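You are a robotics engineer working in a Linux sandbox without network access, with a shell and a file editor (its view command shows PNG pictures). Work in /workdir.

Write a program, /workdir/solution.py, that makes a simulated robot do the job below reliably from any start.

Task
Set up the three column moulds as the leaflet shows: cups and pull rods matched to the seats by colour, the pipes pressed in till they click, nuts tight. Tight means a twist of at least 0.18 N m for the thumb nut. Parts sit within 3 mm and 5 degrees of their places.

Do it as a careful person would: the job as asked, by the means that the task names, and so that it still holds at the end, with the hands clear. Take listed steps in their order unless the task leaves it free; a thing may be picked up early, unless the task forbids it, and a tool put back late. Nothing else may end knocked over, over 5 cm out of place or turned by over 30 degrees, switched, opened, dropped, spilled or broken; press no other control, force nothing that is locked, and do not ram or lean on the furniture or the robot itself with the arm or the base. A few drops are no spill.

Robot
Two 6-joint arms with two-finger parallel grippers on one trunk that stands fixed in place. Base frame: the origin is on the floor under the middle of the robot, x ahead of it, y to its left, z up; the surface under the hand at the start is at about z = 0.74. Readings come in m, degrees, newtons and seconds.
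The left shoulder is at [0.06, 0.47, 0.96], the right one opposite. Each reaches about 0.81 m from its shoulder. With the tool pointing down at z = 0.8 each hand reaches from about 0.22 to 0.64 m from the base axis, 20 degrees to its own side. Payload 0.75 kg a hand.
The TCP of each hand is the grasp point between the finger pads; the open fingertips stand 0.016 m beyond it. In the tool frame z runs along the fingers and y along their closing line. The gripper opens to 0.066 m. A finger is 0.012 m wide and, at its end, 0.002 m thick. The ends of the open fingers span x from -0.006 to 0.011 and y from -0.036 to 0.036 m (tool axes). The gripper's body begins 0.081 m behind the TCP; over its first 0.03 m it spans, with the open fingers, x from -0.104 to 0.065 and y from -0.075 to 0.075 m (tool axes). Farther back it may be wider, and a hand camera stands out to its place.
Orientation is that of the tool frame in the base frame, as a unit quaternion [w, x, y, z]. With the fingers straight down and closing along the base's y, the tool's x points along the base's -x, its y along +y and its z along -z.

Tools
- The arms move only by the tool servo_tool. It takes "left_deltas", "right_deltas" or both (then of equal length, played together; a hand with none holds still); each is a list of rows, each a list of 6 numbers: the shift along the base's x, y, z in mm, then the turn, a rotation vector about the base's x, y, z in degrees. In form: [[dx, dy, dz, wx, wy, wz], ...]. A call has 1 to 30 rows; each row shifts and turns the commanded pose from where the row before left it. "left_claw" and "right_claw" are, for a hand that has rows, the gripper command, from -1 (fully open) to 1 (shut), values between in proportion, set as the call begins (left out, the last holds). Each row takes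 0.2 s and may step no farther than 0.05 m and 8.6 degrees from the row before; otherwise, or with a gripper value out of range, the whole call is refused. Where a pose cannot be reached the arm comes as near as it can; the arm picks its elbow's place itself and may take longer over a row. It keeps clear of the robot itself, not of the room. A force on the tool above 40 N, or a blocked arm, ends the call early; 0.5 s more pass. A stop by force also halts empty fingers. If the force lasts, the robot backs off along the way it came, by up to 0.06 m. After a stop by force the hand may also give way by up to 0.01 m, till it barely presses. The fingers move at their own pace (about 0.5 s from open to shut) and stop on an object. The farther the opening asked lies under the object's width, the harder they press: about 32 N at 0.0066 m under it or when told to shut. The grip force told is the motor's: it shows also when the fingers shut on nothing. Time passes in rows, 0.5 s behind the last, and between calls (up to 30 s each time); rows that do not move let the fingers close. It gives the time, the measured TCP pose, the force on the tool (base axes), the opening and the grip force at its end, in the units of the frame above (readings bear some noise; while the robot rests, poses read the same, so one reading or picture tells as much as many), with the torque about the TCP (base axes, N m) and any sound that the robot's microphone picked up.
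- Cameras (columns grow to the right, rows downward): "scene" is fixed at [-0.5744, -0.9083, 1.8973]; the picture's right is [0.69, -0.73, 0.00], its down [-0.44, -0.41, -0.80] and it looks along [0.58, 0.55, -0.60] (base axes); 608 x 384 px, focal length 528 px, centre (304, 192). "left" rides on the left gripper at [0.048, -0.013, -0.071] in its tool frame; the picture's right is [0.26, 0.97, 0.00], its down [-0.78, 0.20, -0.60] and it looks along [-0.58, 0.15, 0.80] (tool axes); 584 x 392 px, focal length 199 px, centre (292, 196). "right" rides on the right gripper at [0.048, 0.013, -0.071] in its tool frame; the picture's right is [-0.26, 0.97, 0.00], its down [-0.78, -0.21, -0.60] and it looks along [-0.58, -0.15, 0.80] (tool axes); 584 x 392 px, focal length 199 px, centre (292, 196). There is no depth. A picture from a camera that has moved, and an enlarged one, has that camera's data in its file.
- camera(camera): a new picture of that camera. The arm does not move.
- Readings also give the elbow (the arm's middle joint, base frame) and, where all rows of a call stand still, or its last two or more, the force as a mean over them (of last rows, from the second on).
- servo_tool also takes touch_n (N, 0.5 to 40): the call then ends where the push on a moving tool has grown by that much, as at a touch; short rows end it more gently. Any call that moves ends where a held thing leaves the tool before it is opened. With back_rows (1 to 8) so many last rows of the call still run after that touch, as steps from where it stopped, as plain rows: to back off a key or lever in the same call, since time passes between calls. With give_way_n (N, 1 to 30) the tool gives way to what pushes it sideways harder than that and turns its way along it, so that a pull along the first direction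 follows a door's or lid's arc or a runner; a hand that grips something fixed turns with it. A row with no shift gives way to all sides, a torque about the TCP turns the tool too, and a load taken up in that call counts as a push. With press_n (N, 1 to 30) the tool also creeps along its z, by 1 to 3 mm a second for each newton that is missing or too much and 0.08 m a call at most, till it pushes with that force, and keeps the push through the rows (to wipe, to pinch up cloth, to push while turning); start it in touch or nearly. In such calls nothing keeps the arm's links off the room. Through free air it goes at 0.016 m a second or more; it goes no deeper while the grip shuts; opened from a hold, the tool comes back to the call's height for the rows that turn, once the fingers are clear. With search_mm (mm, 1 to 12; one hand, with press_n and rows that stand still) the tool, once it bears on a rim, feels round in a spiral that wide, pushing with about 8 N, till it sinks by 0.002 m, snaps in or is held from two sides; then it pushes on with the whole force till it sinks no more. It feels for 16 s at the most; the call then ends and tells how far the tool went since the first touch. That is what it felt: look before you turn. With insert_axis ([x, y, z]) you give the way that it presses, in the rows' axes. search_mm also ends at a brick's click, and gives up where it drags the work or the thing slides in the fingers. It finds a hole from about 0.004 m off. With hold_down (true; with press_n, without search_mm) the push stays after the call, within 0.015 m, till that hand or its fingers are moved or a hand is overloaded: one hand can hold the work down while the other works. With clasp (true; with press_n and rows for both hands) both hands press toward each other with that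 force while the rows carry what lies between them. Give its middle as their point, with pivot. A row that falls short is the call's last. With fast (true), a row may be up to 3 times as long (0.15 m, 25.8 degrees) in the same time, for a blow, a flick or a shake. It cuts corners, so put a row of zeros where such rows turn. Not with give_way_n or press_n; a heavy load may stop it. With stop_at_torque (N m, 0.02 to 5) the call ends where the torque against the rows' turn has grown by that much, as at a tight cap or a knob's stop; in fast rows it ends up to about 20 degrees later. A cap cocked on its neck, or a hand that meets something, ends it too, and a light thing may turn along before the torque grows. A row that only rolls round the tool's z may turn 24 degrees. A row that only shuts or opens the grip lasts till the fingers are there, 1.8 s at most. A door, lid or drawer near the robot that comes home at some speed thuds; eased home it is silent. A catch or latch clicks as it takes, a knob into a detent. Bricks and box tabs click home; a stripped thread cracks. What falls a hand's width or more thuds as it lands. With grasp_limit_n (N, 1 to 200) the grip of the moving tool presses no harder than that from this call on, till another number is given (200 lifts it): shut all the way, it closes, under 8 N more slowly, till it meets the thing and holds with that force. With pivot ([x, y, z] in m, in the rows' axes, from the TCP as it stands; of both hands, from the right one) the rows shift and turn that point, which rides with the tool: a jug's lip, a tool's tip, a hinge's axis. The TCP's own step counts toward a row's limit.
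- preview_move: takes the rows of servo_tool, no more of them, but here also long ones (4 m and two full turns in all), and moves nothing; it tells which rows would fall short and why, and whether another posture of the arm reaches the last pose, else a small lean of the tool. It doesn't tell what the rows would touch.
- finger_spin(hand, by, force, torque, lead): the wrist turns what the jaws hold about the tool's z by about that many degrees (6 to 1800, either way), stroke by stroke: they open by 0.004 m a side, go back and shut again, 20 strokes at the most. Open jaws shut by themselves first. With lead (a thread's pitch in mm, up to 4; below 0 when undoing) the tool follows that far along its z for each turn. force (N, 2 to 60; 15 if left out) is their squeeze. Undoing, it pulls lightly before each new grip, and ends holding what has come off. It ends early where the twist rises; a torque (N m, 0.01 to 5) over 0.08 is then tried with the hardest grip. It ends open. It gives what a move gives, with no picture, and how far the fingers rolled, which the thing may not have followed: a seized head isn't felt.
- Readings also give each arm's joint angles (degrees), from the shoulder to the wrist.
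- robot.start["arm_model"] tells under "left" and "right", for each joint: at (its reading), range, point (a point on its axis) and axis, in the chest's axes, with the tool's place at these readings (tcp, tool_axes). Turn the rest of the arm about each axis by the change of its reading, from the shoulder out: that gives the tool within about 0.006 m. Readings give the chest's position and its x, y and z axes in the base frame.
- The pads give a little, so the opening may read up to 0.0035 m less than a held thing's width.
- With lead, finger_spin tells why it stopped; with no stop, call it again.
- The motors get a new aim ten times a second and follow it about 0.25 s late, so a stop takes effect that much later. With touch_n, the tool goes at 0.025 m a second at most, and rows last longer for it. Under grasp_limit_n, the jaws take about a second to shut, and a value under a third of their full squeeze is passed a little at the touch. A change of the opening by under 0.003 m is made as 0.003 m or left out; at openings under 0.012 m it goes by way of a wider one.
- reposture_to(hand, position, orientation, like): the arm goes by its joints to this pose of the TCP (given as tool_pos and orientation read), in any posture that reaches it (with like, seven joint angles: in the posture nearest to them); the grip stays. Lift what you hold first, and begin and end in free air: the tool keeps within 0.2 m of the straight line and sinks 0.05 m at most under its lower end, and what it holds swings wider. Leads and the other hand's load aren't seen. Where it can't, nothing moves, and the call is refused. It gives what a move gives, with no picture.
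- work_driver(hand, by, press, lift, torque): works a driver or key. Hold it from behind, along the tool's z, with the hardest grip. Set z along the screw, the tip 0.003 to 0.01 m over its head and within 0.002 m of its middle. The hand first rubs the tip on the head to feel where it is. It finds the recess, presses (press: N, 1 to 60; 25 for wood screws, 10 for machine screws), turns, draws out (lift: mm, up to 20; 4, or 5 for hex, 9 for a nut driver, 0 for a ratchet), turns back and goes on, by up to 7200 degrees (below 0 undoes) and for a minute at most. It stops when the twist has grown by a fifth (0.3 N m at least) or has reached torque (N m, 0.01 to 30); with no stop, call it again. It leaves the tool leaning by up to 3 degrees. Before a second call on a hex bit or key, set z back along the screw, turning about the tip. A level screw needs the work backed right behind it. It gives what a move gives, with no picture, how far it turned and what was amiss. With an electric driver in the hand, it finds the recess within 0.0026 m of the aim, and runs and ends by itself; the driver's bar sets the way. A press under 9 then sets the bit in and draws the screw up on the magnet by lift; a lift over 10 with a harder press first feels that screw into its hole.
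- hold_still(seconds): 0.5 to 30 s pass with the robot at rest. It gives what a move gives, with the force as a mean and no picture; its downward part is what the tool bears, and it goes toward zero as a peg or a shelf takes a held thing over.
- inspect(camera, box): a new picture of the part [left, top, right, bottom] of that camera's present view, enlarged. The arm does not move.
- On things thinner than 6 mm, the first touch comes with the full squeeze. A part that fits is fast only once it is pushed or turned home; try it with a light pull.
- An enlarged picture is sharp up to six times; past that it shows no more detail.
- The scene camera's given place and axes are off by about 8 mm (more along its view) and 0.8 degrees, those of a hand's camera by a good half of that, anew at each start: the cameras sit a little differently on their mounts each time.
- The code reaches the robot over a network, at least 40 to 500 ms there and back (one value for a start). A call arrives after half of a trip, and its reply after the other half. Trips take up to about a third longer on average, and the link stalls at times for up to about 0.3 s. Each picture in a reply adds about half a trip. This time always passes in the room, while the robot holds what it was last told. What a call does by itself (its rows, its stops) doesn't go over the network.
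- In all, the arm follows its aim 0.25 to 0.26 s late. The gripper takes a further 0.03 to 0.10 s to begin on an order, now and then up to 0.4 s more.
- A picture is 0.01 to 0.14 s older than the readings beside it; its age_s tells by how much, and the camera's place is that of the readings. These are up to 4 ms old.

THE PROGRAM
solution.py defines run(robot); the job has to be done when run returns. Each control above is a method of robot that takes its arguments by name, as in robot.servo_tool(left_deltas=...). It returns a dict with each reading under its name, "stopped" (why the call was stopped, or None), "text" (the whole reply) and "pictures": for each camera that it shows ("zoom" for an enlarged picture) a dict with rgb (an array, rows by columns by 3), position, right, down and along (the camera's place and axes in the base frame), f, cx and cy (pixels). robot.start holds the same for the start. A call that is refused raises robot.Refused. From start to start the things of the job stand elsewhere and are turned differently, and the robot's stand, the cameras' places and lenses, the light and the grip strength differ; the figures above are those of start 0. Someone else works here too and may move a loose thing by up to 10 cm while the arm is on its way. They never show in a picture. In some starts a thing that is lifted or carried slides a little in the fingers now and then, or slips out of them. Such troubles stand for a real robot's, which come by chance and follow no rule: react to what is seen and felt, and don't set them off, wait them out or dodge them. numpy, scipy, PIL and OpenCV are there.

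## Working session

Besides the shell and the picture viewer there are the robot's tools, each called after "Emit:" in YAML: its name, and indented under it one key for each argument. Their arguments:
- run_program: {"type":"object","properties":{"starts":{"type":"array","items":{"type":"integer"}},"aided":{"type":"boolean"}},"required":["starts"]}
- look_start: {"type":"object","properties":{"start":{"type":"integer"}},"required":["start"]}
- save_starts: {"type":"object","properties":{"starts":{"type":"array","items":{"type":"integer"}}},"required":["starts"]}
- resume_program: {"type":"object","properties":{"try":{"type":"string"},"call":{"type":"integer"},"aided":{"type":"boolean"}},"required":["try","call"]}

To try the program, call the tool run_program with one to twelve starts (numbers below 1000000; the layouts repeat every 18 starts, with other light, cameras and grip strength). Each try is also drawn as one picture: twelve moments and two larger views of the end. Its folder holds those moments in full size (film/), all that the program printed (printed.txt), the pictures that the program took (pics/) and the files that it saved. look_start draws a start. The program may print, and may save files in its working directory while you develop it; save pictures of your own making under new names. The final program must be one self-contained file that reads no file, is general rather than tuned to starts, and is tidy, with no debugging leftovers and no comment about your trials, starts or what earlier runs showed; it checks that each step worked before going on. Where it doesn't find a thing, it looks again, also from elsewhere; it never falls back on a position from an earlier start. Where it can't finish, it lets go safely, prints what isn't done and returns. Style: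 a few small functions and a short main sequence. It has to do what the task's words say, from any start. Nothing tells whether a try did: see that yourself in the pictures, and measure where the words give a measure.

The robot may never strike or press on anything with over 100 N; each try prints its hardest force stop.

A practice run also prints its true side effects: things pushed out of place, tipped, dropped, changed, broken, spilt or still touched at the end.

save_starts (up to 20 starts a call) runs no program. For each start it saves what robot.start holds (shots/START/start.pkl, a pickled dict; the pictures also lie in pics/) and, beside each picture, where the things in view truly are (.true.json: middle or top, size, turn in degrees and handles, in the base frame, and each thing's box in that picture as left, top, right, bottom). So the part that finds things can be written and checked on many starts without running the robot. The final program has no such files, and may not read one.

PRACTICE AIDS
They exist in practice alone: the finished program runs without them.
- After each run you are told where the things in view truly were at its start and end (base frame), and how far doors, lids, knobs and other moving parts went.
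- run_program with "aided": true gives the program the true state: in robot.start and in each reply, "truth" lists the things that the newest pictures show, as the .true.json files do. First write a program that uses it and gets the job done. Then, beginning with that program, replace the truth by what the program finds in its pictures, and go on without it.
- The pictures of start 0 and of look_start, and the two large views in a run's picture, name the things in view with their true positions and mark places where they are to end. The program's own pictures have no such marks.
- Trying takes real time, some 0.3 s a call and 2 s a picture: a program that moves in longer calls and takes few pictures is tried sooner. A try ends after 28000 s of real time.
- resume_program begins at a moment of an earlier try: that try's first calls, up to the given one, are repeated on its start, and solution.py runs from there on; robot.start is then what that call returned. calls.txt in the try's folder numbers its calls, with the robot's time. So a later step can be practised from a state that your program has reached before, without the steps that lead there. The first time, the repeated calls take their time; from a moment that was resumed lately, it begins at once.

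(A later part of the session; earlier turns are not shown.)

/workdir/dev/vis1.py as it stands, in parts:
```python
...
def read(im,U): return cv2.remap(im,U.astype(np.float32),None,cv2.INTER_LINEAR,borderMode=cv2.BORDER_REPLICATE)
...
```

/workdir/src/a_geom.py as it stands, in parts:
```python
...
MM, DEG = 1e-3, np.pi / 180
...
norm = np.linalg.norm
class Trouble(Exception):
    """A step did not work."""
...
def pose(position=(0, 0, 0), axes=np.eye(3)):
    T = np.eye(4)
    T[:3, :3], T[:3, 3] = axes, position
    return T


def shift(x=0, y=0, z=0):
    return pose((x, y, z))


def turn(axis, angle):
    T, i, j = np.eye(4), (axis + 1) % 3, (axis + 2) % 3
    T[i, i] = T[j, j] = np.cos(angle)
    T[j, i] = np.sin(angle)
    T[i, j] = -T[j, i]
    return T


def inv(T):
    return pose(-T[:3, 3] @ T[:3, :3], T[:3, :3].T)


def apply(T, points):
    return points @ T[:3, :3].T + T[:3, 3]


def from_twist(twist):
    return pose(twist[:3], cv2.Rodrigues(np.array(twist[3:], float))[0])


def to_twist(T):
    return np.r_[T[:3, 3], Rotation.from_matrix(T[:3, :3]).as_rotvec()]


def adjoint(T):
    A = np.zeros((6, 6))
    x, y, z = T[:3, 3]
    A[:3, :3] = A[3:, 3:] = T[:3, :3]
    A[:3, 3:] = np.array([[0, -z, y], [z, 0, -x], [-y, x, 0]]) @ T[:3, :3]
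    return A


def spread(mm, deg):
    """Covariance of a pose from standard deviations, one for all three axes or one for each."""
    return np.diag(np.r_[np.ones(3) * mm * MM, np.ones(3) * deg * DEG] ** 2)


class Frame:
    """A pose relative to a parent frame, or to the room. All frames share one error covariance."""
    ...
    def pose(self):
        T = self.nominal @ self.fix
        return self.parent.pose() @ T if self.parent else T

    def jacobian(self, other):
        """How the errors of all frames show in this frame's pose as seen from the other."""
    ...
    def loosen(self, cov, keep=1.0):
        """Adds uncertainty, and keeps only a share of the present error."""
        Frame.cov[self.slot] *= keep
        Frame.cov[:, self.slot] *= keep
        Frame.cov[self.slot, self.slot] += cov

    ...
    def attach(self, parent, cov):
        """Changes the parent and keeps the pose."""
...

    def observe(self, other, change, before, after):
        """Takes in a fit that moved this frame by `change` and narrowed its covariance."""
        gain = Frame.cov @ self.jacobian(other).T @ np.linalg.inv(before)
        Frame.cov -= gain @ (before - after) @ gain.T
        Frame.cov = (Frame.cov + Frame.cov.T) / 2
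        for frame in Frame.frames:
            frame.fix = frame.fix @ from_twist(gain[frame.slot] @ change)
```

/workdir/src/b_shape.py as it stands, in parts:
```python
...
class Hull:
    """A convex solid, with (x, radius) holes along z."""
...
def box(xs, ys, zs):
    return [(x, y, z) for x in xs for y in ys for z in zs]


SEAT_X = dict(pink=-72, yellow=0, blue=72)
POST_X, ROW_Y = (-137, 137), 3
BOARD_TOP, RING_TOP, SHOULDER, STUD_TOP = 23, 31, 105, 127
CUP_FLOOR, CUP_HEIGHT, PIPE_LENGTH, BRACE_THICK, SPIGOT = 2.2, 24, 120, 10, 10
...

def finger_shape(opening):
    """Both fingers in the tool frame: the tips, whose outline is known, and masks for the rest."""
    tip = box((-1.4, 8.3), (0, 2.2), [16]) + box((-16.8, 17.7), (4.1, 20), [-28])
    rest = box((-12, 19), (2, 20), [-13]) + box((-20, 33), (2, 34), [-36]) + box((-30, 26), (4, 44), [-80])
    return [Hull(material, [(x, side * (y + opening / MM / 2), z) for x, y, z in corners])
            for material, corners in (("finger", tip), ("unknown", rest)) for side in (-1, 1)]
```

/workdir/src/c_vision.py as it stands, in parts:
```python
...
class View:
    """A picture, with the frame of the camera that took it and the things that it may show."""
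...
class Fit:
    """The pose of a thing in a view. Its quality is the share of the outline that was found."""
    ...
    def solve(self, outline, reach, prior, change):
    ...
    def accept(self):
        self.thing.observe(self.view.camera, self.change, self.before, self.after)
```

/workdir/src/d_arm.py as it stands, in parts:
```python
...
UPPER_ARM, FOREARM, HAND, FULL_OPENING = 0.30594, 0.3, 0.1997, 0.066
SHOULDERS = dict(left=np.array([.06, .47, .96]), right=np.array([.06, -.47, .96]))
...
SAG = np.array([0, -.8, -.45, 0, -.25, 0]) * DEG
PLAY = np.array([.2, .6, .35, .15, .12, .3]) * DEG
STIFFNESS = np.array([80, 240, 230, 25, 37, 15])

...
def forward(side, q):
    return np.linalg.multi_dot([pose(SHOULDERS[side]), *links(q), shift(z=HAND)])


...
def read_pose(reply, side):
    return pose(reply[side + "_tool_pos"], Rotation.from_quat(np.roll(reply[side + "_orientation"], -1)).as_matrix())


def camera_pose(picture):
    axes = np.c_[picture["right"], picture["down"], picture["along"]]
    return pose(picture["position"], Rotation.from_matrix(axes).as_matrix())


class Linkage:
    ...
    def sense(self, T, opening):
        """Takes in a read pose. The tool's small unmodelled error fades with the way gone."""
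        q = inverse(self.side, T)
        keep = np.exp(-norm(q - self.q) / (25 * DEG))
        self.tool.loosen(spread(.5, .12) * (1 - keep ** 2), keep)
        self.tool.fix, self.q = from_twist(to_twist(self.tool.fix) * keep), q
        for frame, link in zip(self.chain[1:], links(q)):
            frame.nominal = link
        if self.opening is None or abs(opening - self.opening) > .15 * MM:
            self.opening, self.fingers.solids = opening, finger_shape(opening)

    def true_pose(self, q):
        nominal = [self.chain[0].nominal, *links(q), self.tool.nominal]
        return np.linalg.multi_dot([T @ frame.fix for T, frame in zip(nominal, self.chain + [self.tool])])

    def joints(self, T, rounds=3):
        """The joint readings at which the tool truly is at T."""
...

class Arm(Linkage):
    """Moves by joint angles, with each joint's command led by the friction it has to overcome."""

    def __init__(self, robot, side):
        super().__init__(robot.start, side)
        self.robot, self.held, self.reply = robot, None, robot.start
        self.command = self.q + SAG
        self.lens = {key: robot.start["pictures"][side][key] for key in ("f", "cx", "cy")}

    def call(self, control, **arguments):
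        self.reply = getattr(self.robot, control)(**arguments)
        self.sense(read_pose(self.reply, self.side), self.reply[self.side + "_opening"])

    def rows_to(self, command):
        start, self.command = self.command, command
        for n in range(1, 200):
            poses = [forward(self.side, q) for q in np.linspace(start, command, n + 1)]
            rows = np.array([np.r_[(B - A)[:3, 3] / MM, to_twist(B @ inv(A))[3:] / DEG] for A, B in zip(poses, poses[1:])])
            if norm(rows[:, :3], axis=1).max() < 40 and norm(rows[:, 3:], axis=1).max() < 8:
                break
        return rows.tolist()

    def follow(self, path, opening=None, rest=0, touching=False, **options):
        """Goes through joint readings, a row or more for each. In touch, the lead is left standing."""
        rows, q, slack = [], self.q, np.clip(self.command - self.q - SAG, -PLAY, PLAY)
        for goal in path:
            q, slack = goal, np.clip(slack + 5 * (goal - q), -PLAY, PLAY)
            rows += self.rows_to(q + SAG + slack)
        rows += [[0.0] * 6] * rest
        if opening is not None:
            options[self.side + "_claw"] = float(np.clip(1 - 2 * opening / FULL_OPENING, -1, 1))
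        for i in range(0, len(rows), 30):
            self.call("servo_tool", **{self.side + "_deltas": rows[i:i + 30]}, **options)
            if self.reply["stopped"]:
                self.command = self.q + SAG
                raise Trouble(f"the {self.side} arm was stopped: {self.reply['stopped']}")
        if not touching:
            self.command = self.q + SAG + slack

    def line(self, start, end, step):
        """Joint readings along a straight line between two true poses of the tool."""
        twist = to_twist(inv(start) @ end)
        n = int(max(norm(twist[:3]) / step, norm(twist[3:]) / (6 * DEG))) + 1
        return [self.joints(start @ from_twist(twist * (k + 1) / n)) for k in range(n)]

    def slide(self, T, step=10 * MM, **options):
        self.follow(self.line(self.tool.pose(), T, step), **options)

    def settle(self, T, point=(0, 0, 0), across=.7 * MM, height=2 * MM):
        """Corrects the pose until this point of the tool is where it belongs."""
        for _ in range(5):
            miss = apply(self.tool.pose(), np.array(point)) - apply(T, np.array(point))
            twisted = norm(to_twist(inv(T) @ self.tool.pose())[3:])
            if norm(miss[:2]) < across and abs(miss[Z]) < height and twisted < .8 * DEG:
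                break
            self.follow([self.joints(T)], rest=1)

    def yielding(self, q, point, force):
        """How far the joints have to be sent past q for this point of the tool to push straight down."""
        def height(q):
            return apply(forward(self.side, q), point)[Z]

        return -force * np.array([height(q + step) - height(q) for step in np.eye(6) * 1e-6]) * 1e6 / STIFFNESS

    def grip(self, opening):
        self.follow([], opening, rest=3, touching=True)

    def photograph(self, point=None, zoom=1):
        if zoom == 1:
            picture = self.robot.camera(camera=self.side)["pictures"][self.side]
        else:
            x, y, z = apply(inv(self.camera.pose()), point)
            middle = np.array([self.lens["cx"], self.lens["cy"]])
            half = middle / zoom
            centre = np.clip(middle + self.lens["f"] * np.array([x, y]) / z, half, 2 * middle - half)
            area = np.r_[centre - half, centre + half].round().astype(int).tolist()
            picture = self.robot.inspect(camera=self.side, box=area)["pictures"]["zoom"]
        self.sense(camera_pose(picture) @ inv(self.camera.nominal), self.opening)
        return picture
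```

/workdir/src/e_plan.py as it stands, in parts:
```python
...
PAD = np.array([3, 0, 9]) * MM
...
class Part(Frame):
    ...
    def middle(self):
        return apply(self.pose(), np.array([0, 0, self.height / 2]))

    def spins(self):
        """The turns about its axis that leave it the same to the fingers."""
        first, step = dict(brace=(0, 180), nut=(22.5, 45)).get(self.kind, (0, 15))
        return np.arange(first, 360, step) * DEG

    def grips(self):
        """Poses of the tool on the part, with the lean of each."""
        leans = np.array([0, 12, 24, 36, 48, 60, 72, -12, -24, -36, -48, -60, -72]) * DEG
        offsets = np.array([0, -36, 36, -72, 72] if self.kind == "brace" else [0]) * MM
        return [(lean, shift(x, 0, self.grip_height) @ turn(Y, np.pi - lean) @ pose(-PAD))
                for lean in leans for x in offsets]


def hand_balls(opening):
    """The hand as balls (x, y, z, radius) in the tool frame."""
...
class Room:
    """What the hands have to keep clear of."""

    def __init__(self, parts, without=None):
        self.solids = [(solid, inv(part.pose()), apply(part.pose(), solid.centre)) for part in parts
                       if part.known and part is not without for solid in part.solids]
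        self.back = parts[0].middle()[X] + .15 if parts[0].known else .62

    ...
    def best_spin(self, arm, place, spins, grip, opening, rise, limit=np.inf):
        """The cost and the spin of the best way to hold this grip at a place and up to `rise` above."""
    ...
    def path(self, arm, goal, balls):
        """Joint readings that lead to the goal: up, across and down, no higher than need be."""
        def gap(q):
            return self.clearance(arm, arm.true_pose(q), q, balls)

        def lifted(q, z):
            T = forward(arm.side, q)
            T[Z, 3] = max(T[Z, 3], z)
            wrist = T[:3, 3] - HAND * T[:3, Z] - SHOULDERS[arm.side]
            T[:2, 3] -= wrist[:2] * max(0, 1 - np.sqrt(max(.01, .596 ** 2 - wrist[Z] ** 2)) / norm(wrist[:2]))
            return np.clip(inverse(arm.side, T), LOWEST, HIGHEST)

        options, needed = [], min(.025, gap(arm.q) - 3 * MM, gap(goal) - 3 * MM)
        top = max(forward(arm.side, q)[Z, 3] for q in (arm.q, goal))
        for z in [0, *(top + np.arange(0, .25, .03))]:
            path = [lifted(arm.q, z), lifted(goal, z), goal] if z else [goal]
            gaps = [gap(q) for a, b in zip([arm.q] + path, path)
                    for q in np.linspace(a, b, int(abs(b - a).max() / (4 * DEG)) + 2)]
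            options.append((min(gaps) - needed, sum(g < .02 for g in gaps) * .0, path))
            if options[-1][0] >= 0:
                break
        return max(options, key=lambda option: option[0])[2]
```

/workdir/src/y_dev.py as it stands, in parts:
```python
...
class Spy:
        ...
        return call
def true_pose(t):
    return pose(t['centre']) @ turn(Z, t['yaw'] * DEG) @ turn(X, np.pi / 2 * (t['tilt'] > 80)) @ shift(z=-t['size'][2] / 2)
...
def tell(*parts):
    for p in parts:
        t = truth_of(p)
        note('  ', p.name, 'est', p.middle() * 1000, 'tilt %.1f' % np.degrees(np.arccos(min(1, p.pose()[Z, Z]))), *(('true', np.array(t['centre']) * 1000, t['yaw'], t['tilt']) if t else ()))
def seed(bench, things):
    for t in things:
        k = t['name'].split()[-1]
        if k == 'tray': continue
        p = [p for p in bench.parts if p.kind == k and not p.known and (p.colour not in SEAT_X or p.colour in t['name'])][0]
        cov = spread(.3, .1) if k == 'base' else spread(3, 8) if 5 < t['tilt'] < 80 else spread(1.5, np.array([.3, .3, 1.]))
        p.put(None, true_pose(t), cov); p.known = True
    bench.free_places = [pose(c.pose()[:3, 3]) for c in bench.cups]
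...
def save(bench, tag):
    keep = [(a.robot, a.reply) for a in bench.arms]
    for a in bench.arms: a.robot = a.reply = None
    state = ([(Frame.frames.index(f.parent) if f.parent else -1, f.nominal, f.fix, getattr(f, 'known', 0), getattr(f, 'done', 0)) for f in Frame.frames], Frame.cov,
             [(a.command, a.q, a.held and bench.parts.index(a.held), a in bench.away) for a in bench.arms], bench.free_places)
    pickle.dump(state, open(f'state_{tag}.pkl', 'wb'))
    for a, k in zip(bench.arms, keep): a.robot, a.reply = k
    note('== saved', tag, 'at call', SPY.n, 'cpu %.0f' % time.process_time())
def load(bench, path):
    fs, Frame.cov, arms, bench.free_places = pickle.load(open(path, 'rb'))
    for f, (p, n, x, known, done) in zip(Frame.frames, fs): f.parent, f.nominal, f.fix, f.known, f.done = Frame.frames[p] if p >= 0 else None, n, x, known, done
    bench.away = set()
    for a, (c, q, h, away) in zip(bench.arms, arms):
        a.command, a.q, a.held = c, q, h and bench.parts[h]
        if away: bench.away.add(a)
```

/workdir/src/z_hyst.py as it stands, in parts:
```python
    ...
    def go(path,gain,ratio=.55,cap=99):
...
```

```bash
cd /workdir; cp -r src tmp/src_v1; python3 - <<'E'
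import re
p='/workdir/src/b_shape.py'; s=open(p).read()
s=s.replace('''    """Both fingers in the tool frame: the tips, whose outline is known, and masks for the rest."""''','''    """A hand in the tool frame: the fingertips, whose outline is known, and masks for the rest."""''')
s=s.replace('''            for material, corners in (("finger", tip), ("unknown", rest)) for side in (-1, 1)]
''','''            for material, corners in (("finger", tip), ("unknown", rest)) for side in (-1, 1)] + [BODY]
''')
s=s.replace('''def finger_shape(''','''BODY = Hull("unknown", box((-104, 65), (-30, 30), (-81, -240)) + box((-35, 35), (-75, 75), (-81, -240)))


def hand_shape(''')
open(p,'w').write(s)
p='/workdir/src/d_arm.py'; s=open(p).read()
s=s.replace('finger_shape','hand_shape')
s=s.replace('PLAY = np.array([.2, .6, .35, .15, .12, .3]) * DEG','PLAY = np.array([.2, .7, .25, 0, 0, 0]) * DEG').replace('[80, 240, 230, 25, 37, 15]','[80, 240, 250, 25, 50, 15]')
i=s.index('class Arm(Linkage)')
s=s[:i]+'''class Arm(Linkage):
    """Moves by joint angles, with each joint's command led by the friction it has to overcome."""

    def __init__(self, robot, side):
        super().__init__(robot.start, side)
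        self.robot, self.held, self.reply = robot, None, robot.start
        self.command = self.q + SAG
        self.lens = {key: robot.start["pictures"][side][key] for key in ("f", "cx", "cy")}

    def call(self, control, **arguments):
        self.reply = getattr(self.robot, control)(**arguments)
        self.sense(read_pose(self.reply, self.side), self.reply[self.side + "_opening"])

    def rows_to(self, command):
        start, self.command = self.command, command
        for n in range(1, 200):
            poses = [forward(self.side, q) for q in np.linspace(start, command, n + 1)]
            rows = np.array([np.r_[(B - A)[:3, 3] / MM, to_twist(B @ inv(A))[3:] / DEG] for A, B in zip(poses, poses[1:])])
            if norm(rows[:, :3], axis=1).max() < 40 and norm(rows[:, 3:], axis=1).max() < 8:
                break
        return rows.tolist()

    def send(self, rows, opening=None, **options):
        if opening is not None:
            options[self.side + "_claw"] = float(np.clip(1 - 2 * opening / FULL_OPENING, -1, 1))
        for i in range(0, len(rows), 30):
            self.call("servo_tool", **{self.side + "_deltas": rows[i:i + 30]}, **options)
            if self.reply["stopped"]:
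                self.command = self.q + SAG
                raise Trouble(f"the {self.side} arm was stopped: {self.reply['stopped']}")

    def follow(self, path, opening=None, gently=True, touching=False, **options):
        """Goes through joint readings. In free air the command's offset is learnt from the end pose."""
        rows, q, slack = [], self.q, np.clip(self.command - self.q - SAG, -PLAY, PLAY)
        for goal in path:
            q, slack = goal, np.clip(slack + 5 * (goal - q), -PLAY, PLAY)
            rows += self.rows_to(q + SAG + slack)
        while gently and norm(rows[-1][:3]) + 3 * norm(rows[-1][3:]) > .12:
            rows += np.outer((.45, .55), rows.pop()).tolist()
        self.send(rows, opening, **options)
        if not touching:
            self.command += (.6 if gently else 1) * (self.q + SAG + slack - self.command)

    def line(self, start, end, step):
        """Joint readings along a straight line between two true poses of the tool."""
        twist = to_twist(inv(start) @ end)
        n = int(max(norm(twist[:3]) / step, norm(twist[3:]) / (6 * DEG))) + 1
        return [self.joints(start @ from_twist(twist * (k + 1) / n)) for k in range(n)]

    def slide(self, T, step=8 * MM, **options):
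        self.follow(self.line(self.tool.pose(), T, step), **options)

    def rise(self, z, step=8 * MM, **options):
        self.slide(shift(z=z) @ self.tool.pose(), step, **options)

    def rates(self, point):
        """How a point of the tool moves with each joint."""
        places = np.array([apply(self.true_pose(self.q + step), point) for step in np.eye(7, 6) * 1e-6])
        return (places[:6] - places[6]).T * 1e6

    def settle(self, T, point, across, height, tries=7):
        """Corrects the pose until this point of the tool is where it belongs. The wrist does the fine work."""
        for _ in range(tries):
            miss = apply(self.tool.pose(), point) - apply(T, point)
            twisted = norm(to_twist(inv(T) @ self.tool.pose())[3:])
            if norm(miss[:2]) > 3 * MM or abs(miss[Z]) > height or twisted > 1.5 * DEG:
                self.follow([self.joints(T)])
            elif norm(miss[:2]) > across:
                self.follow([self.q - np.r_[0, 0, 0, np.linalg.solve(self.rates(point)[:2, 3:5], .85 * miss[:2]), 0]])
            else:
                break

    def push(self, q, point, force):
        """Sends the joints so far past q that this point of the tool presses straight down."""
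        goal = q + SAG - force * self.rates(point)[Z] / STIFFNESS
        rows = [row for command in np.linspace(self.command, goal, 4)[1:] for row in self.rows_to(command)]
        self.send(rows + [STILL] * 2)

    def grip(self, opening):
        self.send([STILL] * 3, opening)

    def photograph(self, points=None):
        """A picture from the hand's camera, enlarged to just show these points."""
        size = 2 * np.array([self.lens["cx"], self.lens["cy"]])
        zoom = 1
        if points is not None:
            x, y, z = apply(inv(self.camera.pose()), points).T
            pixels = np.clip(size / 2 + self.lens["f"] * np.c_[x, y] / np.maximum(z, MM)[:, None], 0, size)
            zoom = np.clip((size / (1.25 * np.ptp(pixels, axis=0) + 12)).min(), 1, 6)
        if zoom < 1.2:
            picture = self.robot.camera(camera=self.side)["pictures"][self.side]
        else:
            half = size / 2 / zoom
            centre = np.clip((pixels.min(0) + pixels.max(0)) / 2, half, size - half)
            area = np.r_[centre - half, centre + half].round().astype(int).tolist()
            picture = self.robot.inspect(camera=self.side, box=area)["pictures"]["zoom"]
        self.sense(camera_pose(picture) @ inv(self.camera.nominal), self.opening)
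        return picture


'''
s=s.replace('STIFFNESS = ','STILL = [0.0] * 6\nSTIFFNESS = ')
open(p,'w').write(s)

p='/workdir/src/a_geom.py'; s=open(p).read()
s=s.replace('''    def observe(self, other''','''    def rest(self, other, T, axes, cov):
        """Takes in that this frame is at pose T in the other, as far as these axes of its own go."""
        J, change = self.jacobian(other)[axes], to_twist(inv(self.pose()) @ (other.pose() @ T if other else T))[axes]
        gain = Frame.cov @ J.T @ np.linalg.inv(J @ Frame.cov @ J.T + cov[np.ix_(axes, axes)])
        Frame.cov = Frame.cov - gain @ J @ Frame.cov
        for frame in Frame.frames:
            frame.fix = frame.fix @ from_twist(gain[frame.slot] @ change)

    def observe(self, other''')
open(p,'w').write(s)

p='/workdir/src/e_plan.py'; s=open(p).read()
s=s.replace('''    def __init__(self, parts, without=None):
        self.solids = [(solid, inv(part.pose()), apply(part.pose(), solid.centre)) for part in parts
                       if part.known and part is not without for solid in part.solids]''','''    def __init__(self, parts, without=None):
        self.solids = [(solid, inv(part.pose()), apply(part.pose(), solid.centre)) for part in parts
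                       if part.known and part is not without for solid in part.solids]''')
s=s.replace('options.append((min(gaps) - needed, sum(g < .02 for g in gaps) * .0, path))','options.append((min(gaps) - needed, path))').replace('return max(options, key=lambda option: option[0])[2]','return max(options, key=lambda option: option[0])[1]')
s=s.replace('''    def spins(self):''','''    def points(self):
        return apply(self.pose(), self.cloud)

    def spins(self):''')
open(p,'w').write(s)
E
cat > src/f_job.py <<'E'
# ---------------------------------------------------------------- handling

def about(z, cov):
    """A covariance given about the point at height z of a part, in the part's own frame."""
    A = adjoint(shift(z=z))
    return A @ cov @ A.T


def note(*words):
    pass


def tilt(T):
    return np.arccos(np.clip(T[Z, Z], -1, 1))


class Bench:
    """The two arms and the parts, and the ways to see and to handle them."""

    def __init__(self, robot):
        self.arms = [Arm(robot, side) for side in SHOULDERS]
        self.base, self.brace = Part("base", "wood"), Part("brace", "wood")
        self.cups, self.rods = ([Part(kind, colour) for colour in SEAT_X] for kind in ("cup", "rod"))
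        self.pipes, self.collars, self.nuts = ([Part(kind, colour) for _ in range(n)] for kind, colour, n in
                                               (("pipe", "white", 3), ("collar", "black", 3), ("nut", "black", 2)))
        self.parts = [self.base, self.brace, *self.pipes, *self.cups, *self.collars, *self.rods, *self.nuts]
        self.free_places, self.away = [], set(self.arms)

    def other(self, arm):
        return self.arms[arm is self.arms[0]]

    def look(self, arm, first=(), points=None, picture=None):
        """Takes a picture and fits the known parts to it. Gives the fit of each."""
        view = View(picture or arm.photograph(points), arm.camera, self.parts + [each.fingers for each in self.arms])
        centre = first[0].middle() if first else arm.tool.pose()[:3, 3]
        others = sorted((part for part in self.parts if part.known), key=lambda part: norm(part.middle() - centre))
        fits = {}
        for thing in ([] if arm.held else [arm.fingers]) + [self.base, *first] + others[:7 if points is None else 0]:
            if thing.known and thing not in fits:
                fits[thing] = Fit(view, thing)
                if fits[thing].quality > .35:
                    fits[thing].accept()
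        return fits

    def watch(self, arm, parts, place):
        """Looks closely at a part and its place, from the working hand and from the other one."""
        points = np.r_[parts[-1].points(), apply(place, parts[-1].cloud)]
        self.base.loosen(spread(np.array([.3, .3, 0]), np.array([0, 0, .1])))
        return [self.look(eye, parts, points) for eye in (arm, self.other(arm))]

    def park(self, arm):
        """Puts a hand where it is out of the way and sees the base from the side."""
        side = np.sign(SHOULDERS[arm.side][Y])
        x, y, _ = self.base.middle()
        arm.follow(self.way(arm, shift(x - .24, y + .31 * side, 1.03) @ turn(Z, -50 * DEG * side) @ turn(Y, np.pi)), gently=False)
        self.away.discard(arm)
        self.look(arm)

    def travel(self, arm, T, opening=None):
        """Moves a hand through free air, after parking the other one."""
        if self.other(arm) in self.away:
            self.park(self.other(arm))
        self.away.add(arm)
        arm.follow(self.way(arm, T), opening, gently=False)
        if arm.held:
            self.jolt(arm.held, 1, 3)

    @staticmethod
    def jolt(part, mm, deg):
        part.loosen(about(part.grip_height, spread(mm, np.array([deg, deg, deg / 3]))))

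    def way(self, arm, T):
        balls = hand_balls(FULL_OPENING)
        if arm.held:
            cloud = apply(inv(arm.tool.pose()), arm.held.points())
            balls = np.r_[balls, np.c_[cloud, np.zeros(len(cloud))]]
        return Room(self.parts + [self.other(arm).fingers], arm.held).path(arm, arm.joints(T), balls)

    def choose(self, part, source, target, entry, fussy):
        """The cheapest arm, grip and spin that take a part from one pose to another."""
        room, best = Room(self.parts, part), (40, None)
        for lean, grip in part.grips():
            cost = fussy * (lean / (30 * DEG)) ** 2 + abs(grip[X, 3] + PAD[X]) * 20 * (part.kind == "brace")
            for arm in self.arms:
                if cost < best[0]:
                    there, spin = room.best_spin(arm, target, part.spins(), grip, part.width + 6 * MM, entry + .02, best[0] - cost)
                    if spin is not None:
                        here, spin = room.best_spin(arm, source, part.spins(), grip, self.gape(part), .04, best[0] - cost - there)
                        if spin is not None:
                            best = (cost + here + there, (arm, turn(Z, spin) @ grip))
        return best

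    @staticmethod
    def gape(part):
        return min(FULL_OPENING, part.width + 16 * MM)

    def pick(self, arm, part, grip):
        def aim(rise):
            return shift(z=rise) @ part.pose() @ grip

        rise = part.points()[:, Z].max() - apply(aim(0), PAD)[Z] + .017
        self.travel(arm, aim(rise + .02), self.gape(part))
        self.look(arm, [part])
        arm.slide(aim(rise))
        self.look(arm, [part])
        arm.settle(aim(rise), PAD, 1.5 * MM, 6 * MM)
        arm.slide(aim(2 * MM))
        arm.settle(aim(0), PAD, 1.2 * MM, 1.5 * MM)
        note("grasp", part.name, to_twist(inv(aim(0)) @ arm.tool.pose()) / UNITS)
        arm.grip(0)
        if abs(arm.opening - part.width + MM) > 4 * MM:
            raise Trouble(f"the fingers did not close on the {part.name}")
        arm.held = part
        part.attach(arm.tool, spread(0, 0))
        self.jolt(part, 1.5, 2)
        arm.rise(.035, gently=False)
        self.look(arm, [part])
        note("in hand", part.name, to_twist(grip @ inv(arm.tool.pose()) @ part.pose()) / UNITS)

    def hold_over(self, arm, place, rise):
        """Picks the spin to bring the held part to `place()`. Gives the tool's aim at any height over it."""
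        part = arm.held

        def grip():
            return inv(part.pose()) @ arm.tool.pose()

        spins = part.spins() - part.spins()[0]
        spin = Room(self.parts, part).best_spin(arm, place(), spins, grip(), part.width + 6 * MM, rise)[1]
        if spin is None:
            raise Trouble(f"the {part.name} cannot be brought to its place in this grip")
        return lambda z: place() @ shift(z=z) @ turn(Z, spin) @ grip()

    def release(self, arm, parent):
        part, arm.held = arm.held, None
        part.attach(parent, spread(2, 2))
        arm.grip(self.gape(part))
        arm.rise(part.points()[:, Z].max() - apply(arm.tool.pose(), PAD)[Z] + .03)

    def set_down(self, arm, place):
        part, aim = arm.held, self.hold_over(arm, lambda: place, .03)
        self.travel(arm, aim(.025))
        self.watch(arm, [part], place)
        arm.slide(aim(.006))
        self.lower(arm, lambda: place, -.003)
        self.release(arm, None)
        self.watch(arm, [part], place)

    def fetch(self, part, target, entry, fussy=1):
        """Takes a part in a grip in which it can be put in, by way of a free place if need be."""
        cost, plan = self.choose(part, part.pose(), target, entry, fussy)
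        note("direct", part.name, cost)
        if cost > 8:
            place = min(self.free_places, key=lambda T: abs(T[Y, 3]))
            first, leg = self.choose(part, part.pose(), place, 0, .2)
            second = self.choose(part, place, target, entry, fussy)[0]
            note("relay", first, second)
            if first + second + 5 < cost:
                self.pick(leg[0], part, leg[1])
                self.set_down(leg[0], place)
                cost, plan = self.choose(part, part.pose(), target, entry, fussy)
        if not plan:
            raise Trouble(f"no arm can bring the {part.name} to its place")
        self.pick(plan[0], part, plan[1])
        return plan[0]

    @staticmethod
    def offset(part, place):
        return (inv(place()) @ part.pose())[:3, 3]

    def lower(self, arm, place, z, step=4 * MM):
        """Moves the held part's foot straight to this height over its place, as far as it will go."""
        way = apply(place(), np.array([0, 0, z])) - arm.held.pose()[:3, 3]
        arm.slide(pose(way) @ arm.tool.pose(), step, touching=True)
        note("lowered", arm.held.name, z * 1000, self.offset(arm.held, place) / MM)
        return self.offset(arm.held, place)[Z]

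    def enter(self, arm, place, entry, guides):
        """Gets the held part past the rim that it meets at `entry` over its place."""
        part, aim = arm.held, self.hold_over(arm, place, entry + .02)
        self.travel(arm, aim(entry + .025))
        self.watch(arm, [*guides, part], place())
        for attempt in range(8):
            arm.slide(aim(entry + .006))
            self.jolt(part, .3, .5 + (attempt > 0))
            self.watch(arm, [*guides, part], place())
            foot = apply(inv(arm.tool.pose()), part.pose()[:3, 3])
            arm.settle(aim(entry + .0035), foot, .5 * MM, 2.5 * MM)
            note("lined up", part.name, to_twist(inv(place()) @ part.pose()) / UNITS)
            if self.lower(arm, place, entry - .008) < entry - .0025:
                return aim
        raise Trouble(f"the {part.name} does not go in")


UNITS = np.r_[[MM] * 3, [DEG] * 3]
E
python3 - <<'E'
p='/workdir/src/y_dev.py'; s=open(p).read()
s=s.replace('''def true_pose(t):''','''def true_pose(t):''')
s=s.replace("t['yaw'], t['tilt']) if t else ()))","t['yaw'], t['tilt']) if t else ()))")
open(p,'w').write(s)
E
cat > src/z_exp.py <<'E'
def seat(b, x, z): return lambda: b.base.pose() @ shift(x * MM, ROW_Y * MM, z * MM)
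def settle_on(b, arm, part, place, parent):
    b.release(arm, parent); part.loosen(spread(2, 2)); b.watch(arm, [part], place())
    note('seen', part.name, to_twist(inv(place()) @ part.pose()) / UNITS); tell(part, b.base)
def cup_step(b, cup):
    place = seat(b, SEAT_X[cup.colour], BOARD_TOP)
    arm = b.fetch(cup, place(), .008); tell(cup)
    b.enter(arm, place, .008, []); tell(cup)
    b.lower(arm, place, -.003); tell(cup)
    settle_on(b, arm, cup, place, b.base)
def pipe_step(b, cup, pipe):
    place = lambda: cup.pose() @ shift(z=CUP_FLOOR * MM)
    arm = b.fetch(pipe, place(), .022, 2); tell(pipe)
    b.enter(arm, place, .022, [cup]); tell(pipe, cup)
    b.lower(arm, place, .004); b.lower(arm, place, -.002); tell(pipe, cup)
    point = apply(inv(arm.tool.pose()) @ pipe.pose(), np.array([0, 0, pipe.grip_height]))
    q, start = arm.q, apply(arm.tool.pose(), point)
    for force in (6, 10, 14, 17, 20, 23):
        drift = (apply(arm.tool.pose(), point) - start) * [1, 1, 0]
        q = q + arm.joints(pose(-.7 * drift) @ arm.tool.pose()) - arm.q
        arm.goal = q; arm.push(q, point, force)
        note('pressed', force, (apply(arm.tool.pose(), point) - start) / MM); tell(pipe, cup)
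        if arm.reply.get('heard'): break
    arm.push(arm.q, point, 0); note('unloaded', (apply(arm.tool.pose(), point) - start) / MM); tell(pipe, cup)
    b.jolt(pipe, 1, 2); cup.loosen(spread(np.array([1, 1, .1]), .3)); b.watch(arm, [cup, pipe], place()); tell(pipe, cup)
    settle_on(b, arm, pipe, place, b.base)
def nut_step(b, nut, x, z):
    place = seat(b, x, z)
    arm = b.fetch(nut, place(), .022, 30); tell(nut)
    entry = (STUD_TOP - z) * MM
    aim = b.hold_over(arm, place, entry + .02)
    b.travel(arm, aim(entry + .025)); b.watch(arm, [nut], place())
    arm.slide(aim(entry + .006)); b.watch(arm, [nut], place())
    foot = apply(inv(arm.tool.pose()), nut.pose()[:3, 3])
    arm.settle(aim(entry + .0035), foot, .5 * MM, 2.5 * MM); tell(nut, b.base)
    b.lower(arm, place, entry - .006); tell(nut)
    b.jolt(nut, .5, 2); b.watch(arm, [nut], place()); note('nut at', to_twist(inv(place()) @ nut.pose()) / UNITS)
    arm.held = None; nut.attach(b.base, spread(2, 2))
    for by in (180, 360, 720, 1800, 1800, 1800):
        arm.call('finger_spin', hand=arm.side, by=by, force=15, torque=.3, lead=1.0); note(arm.reply['text'][:600])
        nut.loosen(spread(np.array([.5, .5, 3]), np.array([2, 2, 25]))); b.watch(arm, [nut], place()); note('nut at', to_twist(inv(place()) @ nut.pose()) / UNITS); tell(nut, b.base)
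    arm.command = arm.q + SAG; arm.grip(.045); arm.rise(.04)
def brace_bare(b):
    place, brace = seat(b, 0, SHOULDER), b.brace
    arm = b.fetch(brace, place(), .022); tell(brace)
    try: b.enter(arm, place, .022, [])
    except Trouble as e: note(e)
    tell(brace, b.base)
    b.lower(arm, place, .005); b.lower(arm, place, -.004); tell(brace, b.base)
    settle_on(b, arm, brace, place, b.base)
def run(robot):
    global SPY
    import json
    SPY = robot = Spy(robot); st = int(os.getcwd().split('start')[1])
    b = SPY.bench = Bench(robot)
    seed(b, json.load(open(f'/workdir/shots/{st % 18}/pics/000_scene.true.json'))['things'])
    for arm in b.arms: b.look(arm, picture=robot.start['pictures'][arm.side])
    if st in (13, 8):
        nut_step(b, max(b.nuts, key=lambda p: -p.middle()[Y]), 137, SHOULDER)
    elif st in (2, 6):
        brace_bare(b); save(b, 'brace')
        if st == 2: nut_step(b, max(b.nuts, key=lambda p: -p.middle()[Y]), 137, SHOULDER + 10)
    else:
        for cup in b.cups: cup_step(b, cup)
        save(b, 'cups')
        for cup, pipe in zip(b.cups[::-1], sorted(b.pipes, key=lambda p: (p.pose()[Z, Z] < .5, p.middle()[X]))): pipe_step(b, cup, pipe)
        save(b, 'pipes')
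E
./build y_dev.py z_exp.py; timeout 600 python3 tmp/mock.py 2 13 15 
```

```text
2 r-12(6.4) r+0(5.2) r+0(5.1) | r+48(4.2) l+48(4.8) l+36(2.0) | r-12(1.2) | r-24(3.9) r+0(1.0) | r+36(1.9) r+24(0.9) r+24(0.8) | r+24(1.9) --[l+12(0.2) r+12(1.2)] l-36(4.0) 6s
13 l-12(6.5) r+0(5.6) r+0(5.7) | l+48(3.4) l-24(1.4) l+12(0.3) | r+12(1.7) | l+24(2.9) r+0(1.0) | r-36(2.5) r+24(1.3) r+24(0.8) | r+36(3.1) l-36(5.3) l+24(1.5) 6s
15 r-12(6.7) r+0(5.3) r+0(5.1) | --[l+12(0.0) r+12(0.2)] l+48(3.8) l+36(1.9) | r-12(1.2) | r+36(4.3) r+0(1.2) | r+36(1.9) r+24(1.0) r+12(0.8) | r+36(2.8) l-48(9.6)[l+0(0.0) r+12(1.3)] l+36(2.9) 5s
```

Emit:
run_program:
  starts: [13,2,6,15,4,5]
  aided: true

```text
start 13: the program ran to its end; ended at 420 s after 47 calls; force stops 0; side effects: none; picture: runs/016_start13/film.png
truly, at the start (base frame, m): column mould base middle [0.457, -0.046, 0.803], turned -88.0 degrees; pink base cup middle [0.319, -0.026, 0.756], turned 90.0 degrees; pink pull rod middle [0.539, -0.388, 0.833], turned 86.0 degrees; pouring collar middle [0.335, 0.181, 0.761], turned 92.0 degrees; yellow base cup middle [0.329, -0.091, 0.756], turned -88.0 degrees; yellow pull rod middle [0.32, -0.373, 0.833], turned 86.0 degrees; pouring collar middle [0.435, 0.197, 0.761], turned 166.0 degrees; blue base cup middle [0.319, 0.054, 0.756], turned 90.0 degrees; blue pull rod middle [0.429, -0.381, 0.833], turned 86.0 degrees; pouring collar middle [0.519, 0.189, 0.761], turned 92.0 degrees; wooden brace middle [0.435, -0.303, 0.749], turned 176.0 degrees; mould pipe middle [0.332, 0.263, 0.804], turned 92.0 degrees; mould pipe middle [0.424, 0.267, 0.804], turned 92.0 degrees; mould pipe middle [0.516, 0.27, 0.804], turned 92.0 degrees; thumb nut middle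 [0.29, -0.151, 0.753], turned 176.0 degrees; thumb nut middle [0.343, -0.178, 0.753], turned 90.0 degrees
truly, at the end (base frame, m): column mould base middle [0.456, -0.045, 0.803], turned -86.0 degrees; pink base cup middle [0.319, -0.026, 0.756], turned 90.0 degrees; pink pull rod middle [0.539, -0.388, 0.833], turned 86.0 degrees; pouring collar middle [0.335, 0.181, 0.761], turned 92.0 degrees; yellow base cup middle [0.329, -0.091, 0.756], turned -88.0 degrees; yellow pull rod middle [0.32, -0.373, 0.833], turned 86.0 degrees; pouring collar middle [0.435, 0.197, 0.761], turned 166.0 degrees; blue base cup middle [0.319, 0.054, 0.756], turned 90.0 degrees; blue pull rod middle [0.429, -0.381, 0.833], turned 86.0 degrees; pouring collar middle [0.519, 0.189, 0.761], turned 92.0 degrees; wooden brace middle [0.435, -0.303, 0.749], turned 176.0 degrees; mould pipe middle [0.332, 0.263, 0.804], turned 92.0 degrees; mould pipe middle [0.424, 0.267, 0.804], turned 92.0 degrees; thumb nut middle [0.29, -0.151, 0.753], turned 176.0 degrees; thumb nut middle [0.469, -0.182, 0.869], turned 12.0 degrees; rod tray middle [0.433, -0.333, 0.745], turned -94.0 degrees

start 2: the program ran to its end; ended at 178 s after 71 calls; force stops 0; side effects: none; picture: runs/016_start2/film.png
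truly, at the start (base frame, m): column mould base middle [0.509, -0.118, 0.803], turned -85.0 degrees; pink base cup middle [0.366, -0.088, 0.756], turned -95.0 degrees; pink pull rod middle [0.587, -0.428, 0.833], turned 88.0 degrees; pouring collar middle [0.392, 0.111, 0.761], turned 95.0 degrees; yellow base cup middle [0.369, -0.156, 0.756], turned 90.0 degrees; yellow pull rod middle [0.367, -0.421, 0.833], turned 88.0 degrees; pouring collar middle [0.476, 0.104, 0.761], turned 153.0 degrees; blue base cup middle [0.369, 0.004, 0.756], turned 90.0 degrees; blue pull rod middle [0.45, -0.431, 0.833], turned -61.0 degrees; pouring collar middle [0.575, 0.128, 0.761], turned 95.0 degrees; wooden brace middle [0.479, -0.347, 0.749], turned 178.0 degrees; mould pipe middle [0.384, 0.192, 0.804], turned 95.0 degrees; mould pipe middle [0.448, 0.211, 0.804], turned 172.0 degrees; mould pipe middle [0.568, 0.209, 0.804], turned 95.0 degrees; thumb nut middle [0.297, -0.204, 0.749], turned -110.0 degrees; thumb nut middle [0.393, -0.228, 0.753], turned 90.0 degrees
truly, at the end (base frame, m): column mould base middle [0.508, -0.118, 0.803], turned -85.0 degrees; pink base cup middle [0.366, -0.088, 0.756], turned -95.0 degrees; pink pull rod middle [0.587, -0.429, 0.833], turned 88.0 degrees; pouring collar middle [0.392, 0.111, 0.761], turned 95.0 degrees; yellow base cup middle [0.369, -0.156, 0.756], turned 90.0 degrees; yellow pull rod middle [0.367, -0.422, 0.833], turned 88.0 degrees; pouring collar middle [0.476, 0.104, 0.761], turned 153.0 degrees; blue base cup middle [0.369, 0.004, 0.756], turned 90.0 degrees; blue pull rod middle [0.45, -0.431, 0.833], turned -61.0 degrees; pouring collar middle [0.575, 0.128, 0.761], turned 95.0 degrees; wooden brace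 middle [0.51, -0.117, 0.85], turned 94.0 degrees; mould pipe middle [0.384, 0.192, 0.804], turned 95.0 degrees; mould pipe middle [0.448, 0.211, 0.804], turned 172.0 degrees; mould pipe middle [0.568, 0.209, 0.804], turned 95.0 degrees; thumb nut middle [0.297, -0.204, 0.749], turned -110.0 degrees; thumb nut middle [0.521, -0.255, 0.87], turned -97.0 degrees

start 6: the program ran to its end; ended at 47 s after 26 calls; force stops 0; side effects: none; picture: runs/016_start6/film.png
truly, at the start (base frame, m): column mould base middle [0.554, -0.103, 0.803], turned -85.0 degrees; pink base cup middle [0.419, -0.076, 0.756], turned 90.0 degrees; pink pull rod middle [0.643, -0.416, 0.833], turned 97.0 degrees; pouring collar middle [0.438, 0.141, 0.761], turned 90.0 degrees; yellow base cup middle [0.411, -0.154, 0.756], turned 3.0 degrees; yellow pull rod middle [0.425, -0.443, 0.833], turned 97.0 degrees; pouring collar middle [0.53, 0.141, 0.761], turned 90.0 degrees; blue base cup middle [0.419, 0.004, 0.756], turned 90.0 degrees; blue pull rod middle [0.581, -0.428, 0.833], turned 27.0 degrees; pouring collar middle [0.622, 0.141, 0.761], turned 90.0 degrees; wooden brace middle [0.525, -0.352, 0.749], turned -173.0 degrees; mould pipe middle [0.438, 0.223, 0.804], turned 90.0 degrees; mould pipe middle [0.53, 0.223, 0.804], turned 90.0 degrees; mould pipe middle [0.622, 0.223, 0.804], turned 90.0 degrees; thumb nut middle [0.351, -0.243, 0.749], turned -118.0 degrees; thumb nut middle [0.443, -0.228, 0.753], turned 90.0 degrees
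truly, at the end (base frame, m): column mould base middle [0.554, -0.103, 0.803], turned -85.0 degrees; pink base cup middle [0.419, -0.076, 0.756], turned 90.0 degrees; pink pull rod middle [0.643, -0.416, 0.833], turned 97.0 degrees; pouring collar middle [0.438, 0.141, 0.761], turned 90.0 degrees; yellow base cup middle [0.411, -0.154, 0.756], turned 3.0 degrees; yellow pull rod middle [0.425, -0.443, 0.833], turned 97.0 degrees; pouring collar middle [0.53, 0.141, 0.761], turned 90.0 degrees; blue base cup middle [0.419, 0.004, 0.756], turned 90.0 degrees; blue pull rod middle [0.581, -0.428, 0.833], turned 27.0 degrees; pouring collar middle [0.622, 0.141, 0.761], turned 90.0 degrees; wooden brace middle [0.557, -0.102, 0.85], turned -85.0 degrees; mould pipe middle [0.438, 0.223, 0.804], turned 90.0 degrees; mould pipe middle [0.53, 0.223, 0.804], turned 90.0 degrees; mould pipe middle [0.622, 0.223, 0.804], turned 90.0 degrees; thumb nut middle [0.351, -0.243, 0.749], turned -118.0 degrees; thumb nut middle [0.443, -0.228, 0.753], turned 90.0 degrees

start 15: the program ran to its end; ended at 424 s after 228 calls; force stops 0; side effects: none; picture: runs/016_start15/film.png
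truly, at the start (base frame, m): column mould base middle [0.501, -0.102, 0.803], turned -89.0 degrees; pink base cup middle [0.369, -0.076, 0.756], turned 90.0 degrees; pink pull rod middle [0.596, -0.423, 0.833], turned 91.0 degrees; pouring collar middle [0.392, 0.148, 0.761], turned 84.0 degrees; yellow base cup middle [0.369, -0.156, 0.756], turned 90.0 degrees; yellow pull rod middle [0.376, -0.426, 0.833], turned 91.0 degrees; pouring collar middle [0.482, 0.149, 0.761], turned 4.0 degrees; blue base cup middle [0.369, 0.004, 0.756], turned 90.0 degrees; blue pull rod middle [0.441, -0.432, 0.833], turned 136.0 degrees; pouring collar middle [0.576, 0.13, 0.761], turned 84.0 degrees; wooden brace middle [0.485, -0.346, 0.749], turned -179.0 degrees; mould pipe middle [0.4, 0.23, 0.804], turned 84.0 degrees; mould pipe middle [0.492, 0.221, 0.804], turned 84.0 degrees; mould pipe middle [0.584, 0.212, 0.804], turned 84.0 degrees; thumb nut middle [0.289, -0.223, 0.749], turned -163.0 degrees; thumb nut middle [0.393, -0.228, 0.753], turned 90.0 degrees
truly, at the end (base frame, m): column mould base middle [0.501, -0.102, 0.803], turned -89.0 degrees; pink base cup middle [0.502, -0.029, 0.776], turned -116.0 degrees; pink pull rod middle [0.596, -0.423, 0.833], turned 91.0 degrees; yellow base cup middle [0.504, -0.101, 0.776], turned -164.0 degrees; yellow pull rod middle [0.376, -0.426, 0.833], turned 91.0 degrees; pouring collar middle [0.482, 0.149, 0.761], turned 4.0 degrees; blue base cup middle [0.506, -0.174, 0.776], turned 78.0 degrees; blue pull rod middle [0.441, -0.432, 0.833], turned 136.0 degrees; pouring collar middle [0.576, 0.13, 0.761], turned 84.0 degrees; wooden brace middle [0.485, -0.346, 0.749], turned -179.0 degrees; mould pipe middle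 [0.506, -0.174, 0.828], turned 46.0 degrees; mould pipe middle [0.504, -0.101, 0.828], turned 152.0 degrees; mould pipe middle [0.502, -0.029, 0.828], turned 91.0 degrees; thumb nut middle [0.289, -0.223, 0.749], turned -163.0 degrees; thumb nut middle [0.393, -0.228, 0.753], turned 90.0 degrees; cup tray middle [0.369, -0.11, 0.745], turned -90.0 degrees

start 4: the program crashed; ended at 29 s after 15 calls; force stops 0; side effects: column cup0 is still touched; picture: runs/016_start4/film.png
truly, at the start (base frame, m): column mould base middle [0.519, -0.059, 0.803], turned -99.0 degrees; pink base cup middle [0.359, -0.017, 0.756], turned -103.0 degrees; pink pull rod middle [0.599, -0.368, 0.833], turned 90.0 degrees; pouring collar middle [0.377, 0.185, 0.761], turned 87.0 degrees; yellow base cup middle [0.369, -0.106, 0.756], turned 90.0 degrees; yellow pull rod middle [0.379, -0.367, 0.833], turned 90.0 degrees; pouring collar middle [0.468, 0.18, 0.761], turned 87.0 degrees; blue base cup middle [0.369, 0.054, 0.756], turned 90.0 degrees; pouring collar middle [0.56, 0.175, 0.761], turned 87.0 degrees; wooden brace middle [0.49, -0.29, 0.749], turned 180.0 degrees; mould pipe middle [0.381, 0.266, 0.804], turned 87.0 degrees; mould pipe middle [0.498, 0.268, 0.804], turned -28.0 degrees; mould pipe middle [0.565, 0.257, 0.804], turned 87.0 degrees; thumb nut middle [0.294, -0.113, 0.749], turned 152.0 degrees; thumb nut middle [0.393, -0.178, 0.753], turned 90.0 degrees; cup tray middle [0.369, -0.06, 0.745], turned -90.0 degrees
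truly, at the end (base frame, m): column mould base middle [0.519, -0.059, 0.803], turned -99.0 degrees; pink base cup middle [0.357, -0.018, 0.789], turned -103.0 degrees; pink pull rod middle [0.599, -0.368, 0.833], turned 90.0 degrees; pouring collar middle [0.377, 0.185, 0.761], turned 87.0 degrees; yellow base cup middle [0.369, -0.106, 0.756], turned 90.0 degrees; yellow pull rod middle [0.379, -0.367, 0.833], turned 90.0 degrees; pouring collar middle [0.468, 0.18, 0.761], turned 87.0 degrees; blue base cup middle [0.369, 0.054, 0.756], turned 90.0 degrees; blue pull rod middle [0.489, -0.368, 0.833], turned 90.0 degrees; pouring collar middle [0.56, 0.175, 0.761], turned 87.0 degrees; wooden brace middle [0.49, -0.29, 0.749], turned 180.0 degrees; mould pipe middle [0.381, 0.266, 0.804], turned 87.0 degrees; mould pipe middle [0.498, 0.268, 0.804], turned -28.0 degrees; mould pipe middle [0.565, 0.257, 0.804], turned 87.0 degrees; thumb nut middle [0.294, -0.113, 0.749], turned 152.0 degrees; thumb nut middle [0.393, -0.178, 0.753], turned 90.0 degrees
Traceback (most recent call last):
  File "solution.py", line 1057, in run
    for cup in b.cups: cup_step(b, cup)
                       ~~~~~~~~^^^^^^^^
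  File "solution.py", line 1001, in cup_step
    b.enter(arm, place, .008, []); tell(cup)
    ~~~~~~~^^^^^^^^^^^^^^^^^^^^^^
  File "solution.py", line 905, in enter
    part, aim = arm.held, self.hold_over(arm, place, entry + .02)
                          ~~~~~~~~~~~~~~^^^^^^^^^^^^^^^^^^^^^^^^^
  File "solution.py", line 856, in hold_over
    raise Trouble(f"the {part.name} cannot be brought to its place in this grip")
<run_path>.Trouble: the pink cup cannot be brought to its place in this grip

start 5: the program crashed; ended at 79 s after 39 calls; force stops 0; side effects: column cup1 is still touched; picture: runs/016_start5/film.png
truly, at the start (base frame, m): column mould base middle [0.522, 0.052, 0.803], turned -95.0 degrees; pink base cup middle [0.369, 0.074, 0.756], turned 90.0 degrees; pink pull rod middle [0.598, -0.273, 0.833], turned 92.0 degrees; pouring collar middle [0.367, 0.272, 0.761], turned 90.0 degrees; yellow base cup middle [0.389, -0.008, 0.756], turned -136.0 degrees; yellow pull rod middle [0.378, -0.279, 0.833], turned 92.0 degrees; pouring collar middle [0.459, 0.272, 0.761], turned 90.0 degrees; blue base cup middle [0.369, 0.154, 0.756], turned 90.0 degrees; blue pull rod middle [0.488, -0.276, 0.833], turned 92.0 degrees; pouring collar middle [0.551, 0.272, 0.761], turned 90.0 degrees; wooden brace middle [0.485, -0.198, 0.749], turned -178.0 degrees; mould pipe middle [0.367, 0.354, 0.804], turned 90.0 degrees; mould pipe middle [0.432, 0.361, 0.804], turned 147.0 degrees; mould pipe middle [0.551, 0.354, 0.804], turned 90.0 degrees; thumb nut middle [0.308, -0.097, 0.751], turned -97.0 degrees; thumb nut middle [0.393, -0.078, 0.753], turned 90.0 degrees
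truly, at the end (base frame, m): column mould base middle [0.522, 0.052, 0.803], turned -95.0 degrees; pink base cup middle [0.531, 0.123, 0.776], turned 9.0 degrees; pink pull rod middle [0.598, -0.273, 0.833], turned 92.0 degrees; pouring collar middle [0.367, 0.272, 0.761], turned 90.0 degrees; yellow base cup middle [0.37, 0.003, 0.756], turned -110.0 degrees; yellow pull rod middle [0.378, -0.279, 0.833], turned 92.0 degrees; pouring collar middle [0.459, 0.272, 0.761], turned 90.0 degrees; blue base cup middle [0.369, 0.154, 0.756], turned 90.0 degrees; blue pull rod middle [0.488, -0.276, 0.833], turned 92.0 degrees; pouring collar middle [0.551, 0.272, 0.761], turned 90.0 degrees; wooden brace middle [0.485, -0.198, 0.749], turned -178.0 degrees; mould pipe middle [0.367, 0.354, 0.804], turned 90.0 degrees; mould pipe middle [0.432, 0.361, 0.804], turned 147.0 degrees; mould pipe middle [0.551, 0.354, 0.804], turned 90.0 degrees; thumb nut middle [0.308, -0.097, 0.751], turned -97.0 degrees; thumb nut middle [0.393, -0.078, 0.753], turned 90.0 degrees
Traceback (most recent call last):
  File "solution.py", line 1057, in run
    for cup in b.cups: cup_step(b, cup)
                       ~~~~~~~~^^^^^^^^
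  File "solution.py", line 1000, in cup_step
    arm = b.fetch(cup, place(), .008); tell(cup)
  File "solution.py", line 889, in fetch
    self.pick(plan[0], part, plan[1])
    ~~~~~~~~~^^^^^^^^^^^^^^^^^^^^^^^^
  File "solution.py", line 838, in pick
    raise Trouble(f"the fingers did not close on the {part.name}")
<run_path>.Trouble: the fingers did not close on the yellow cup
```

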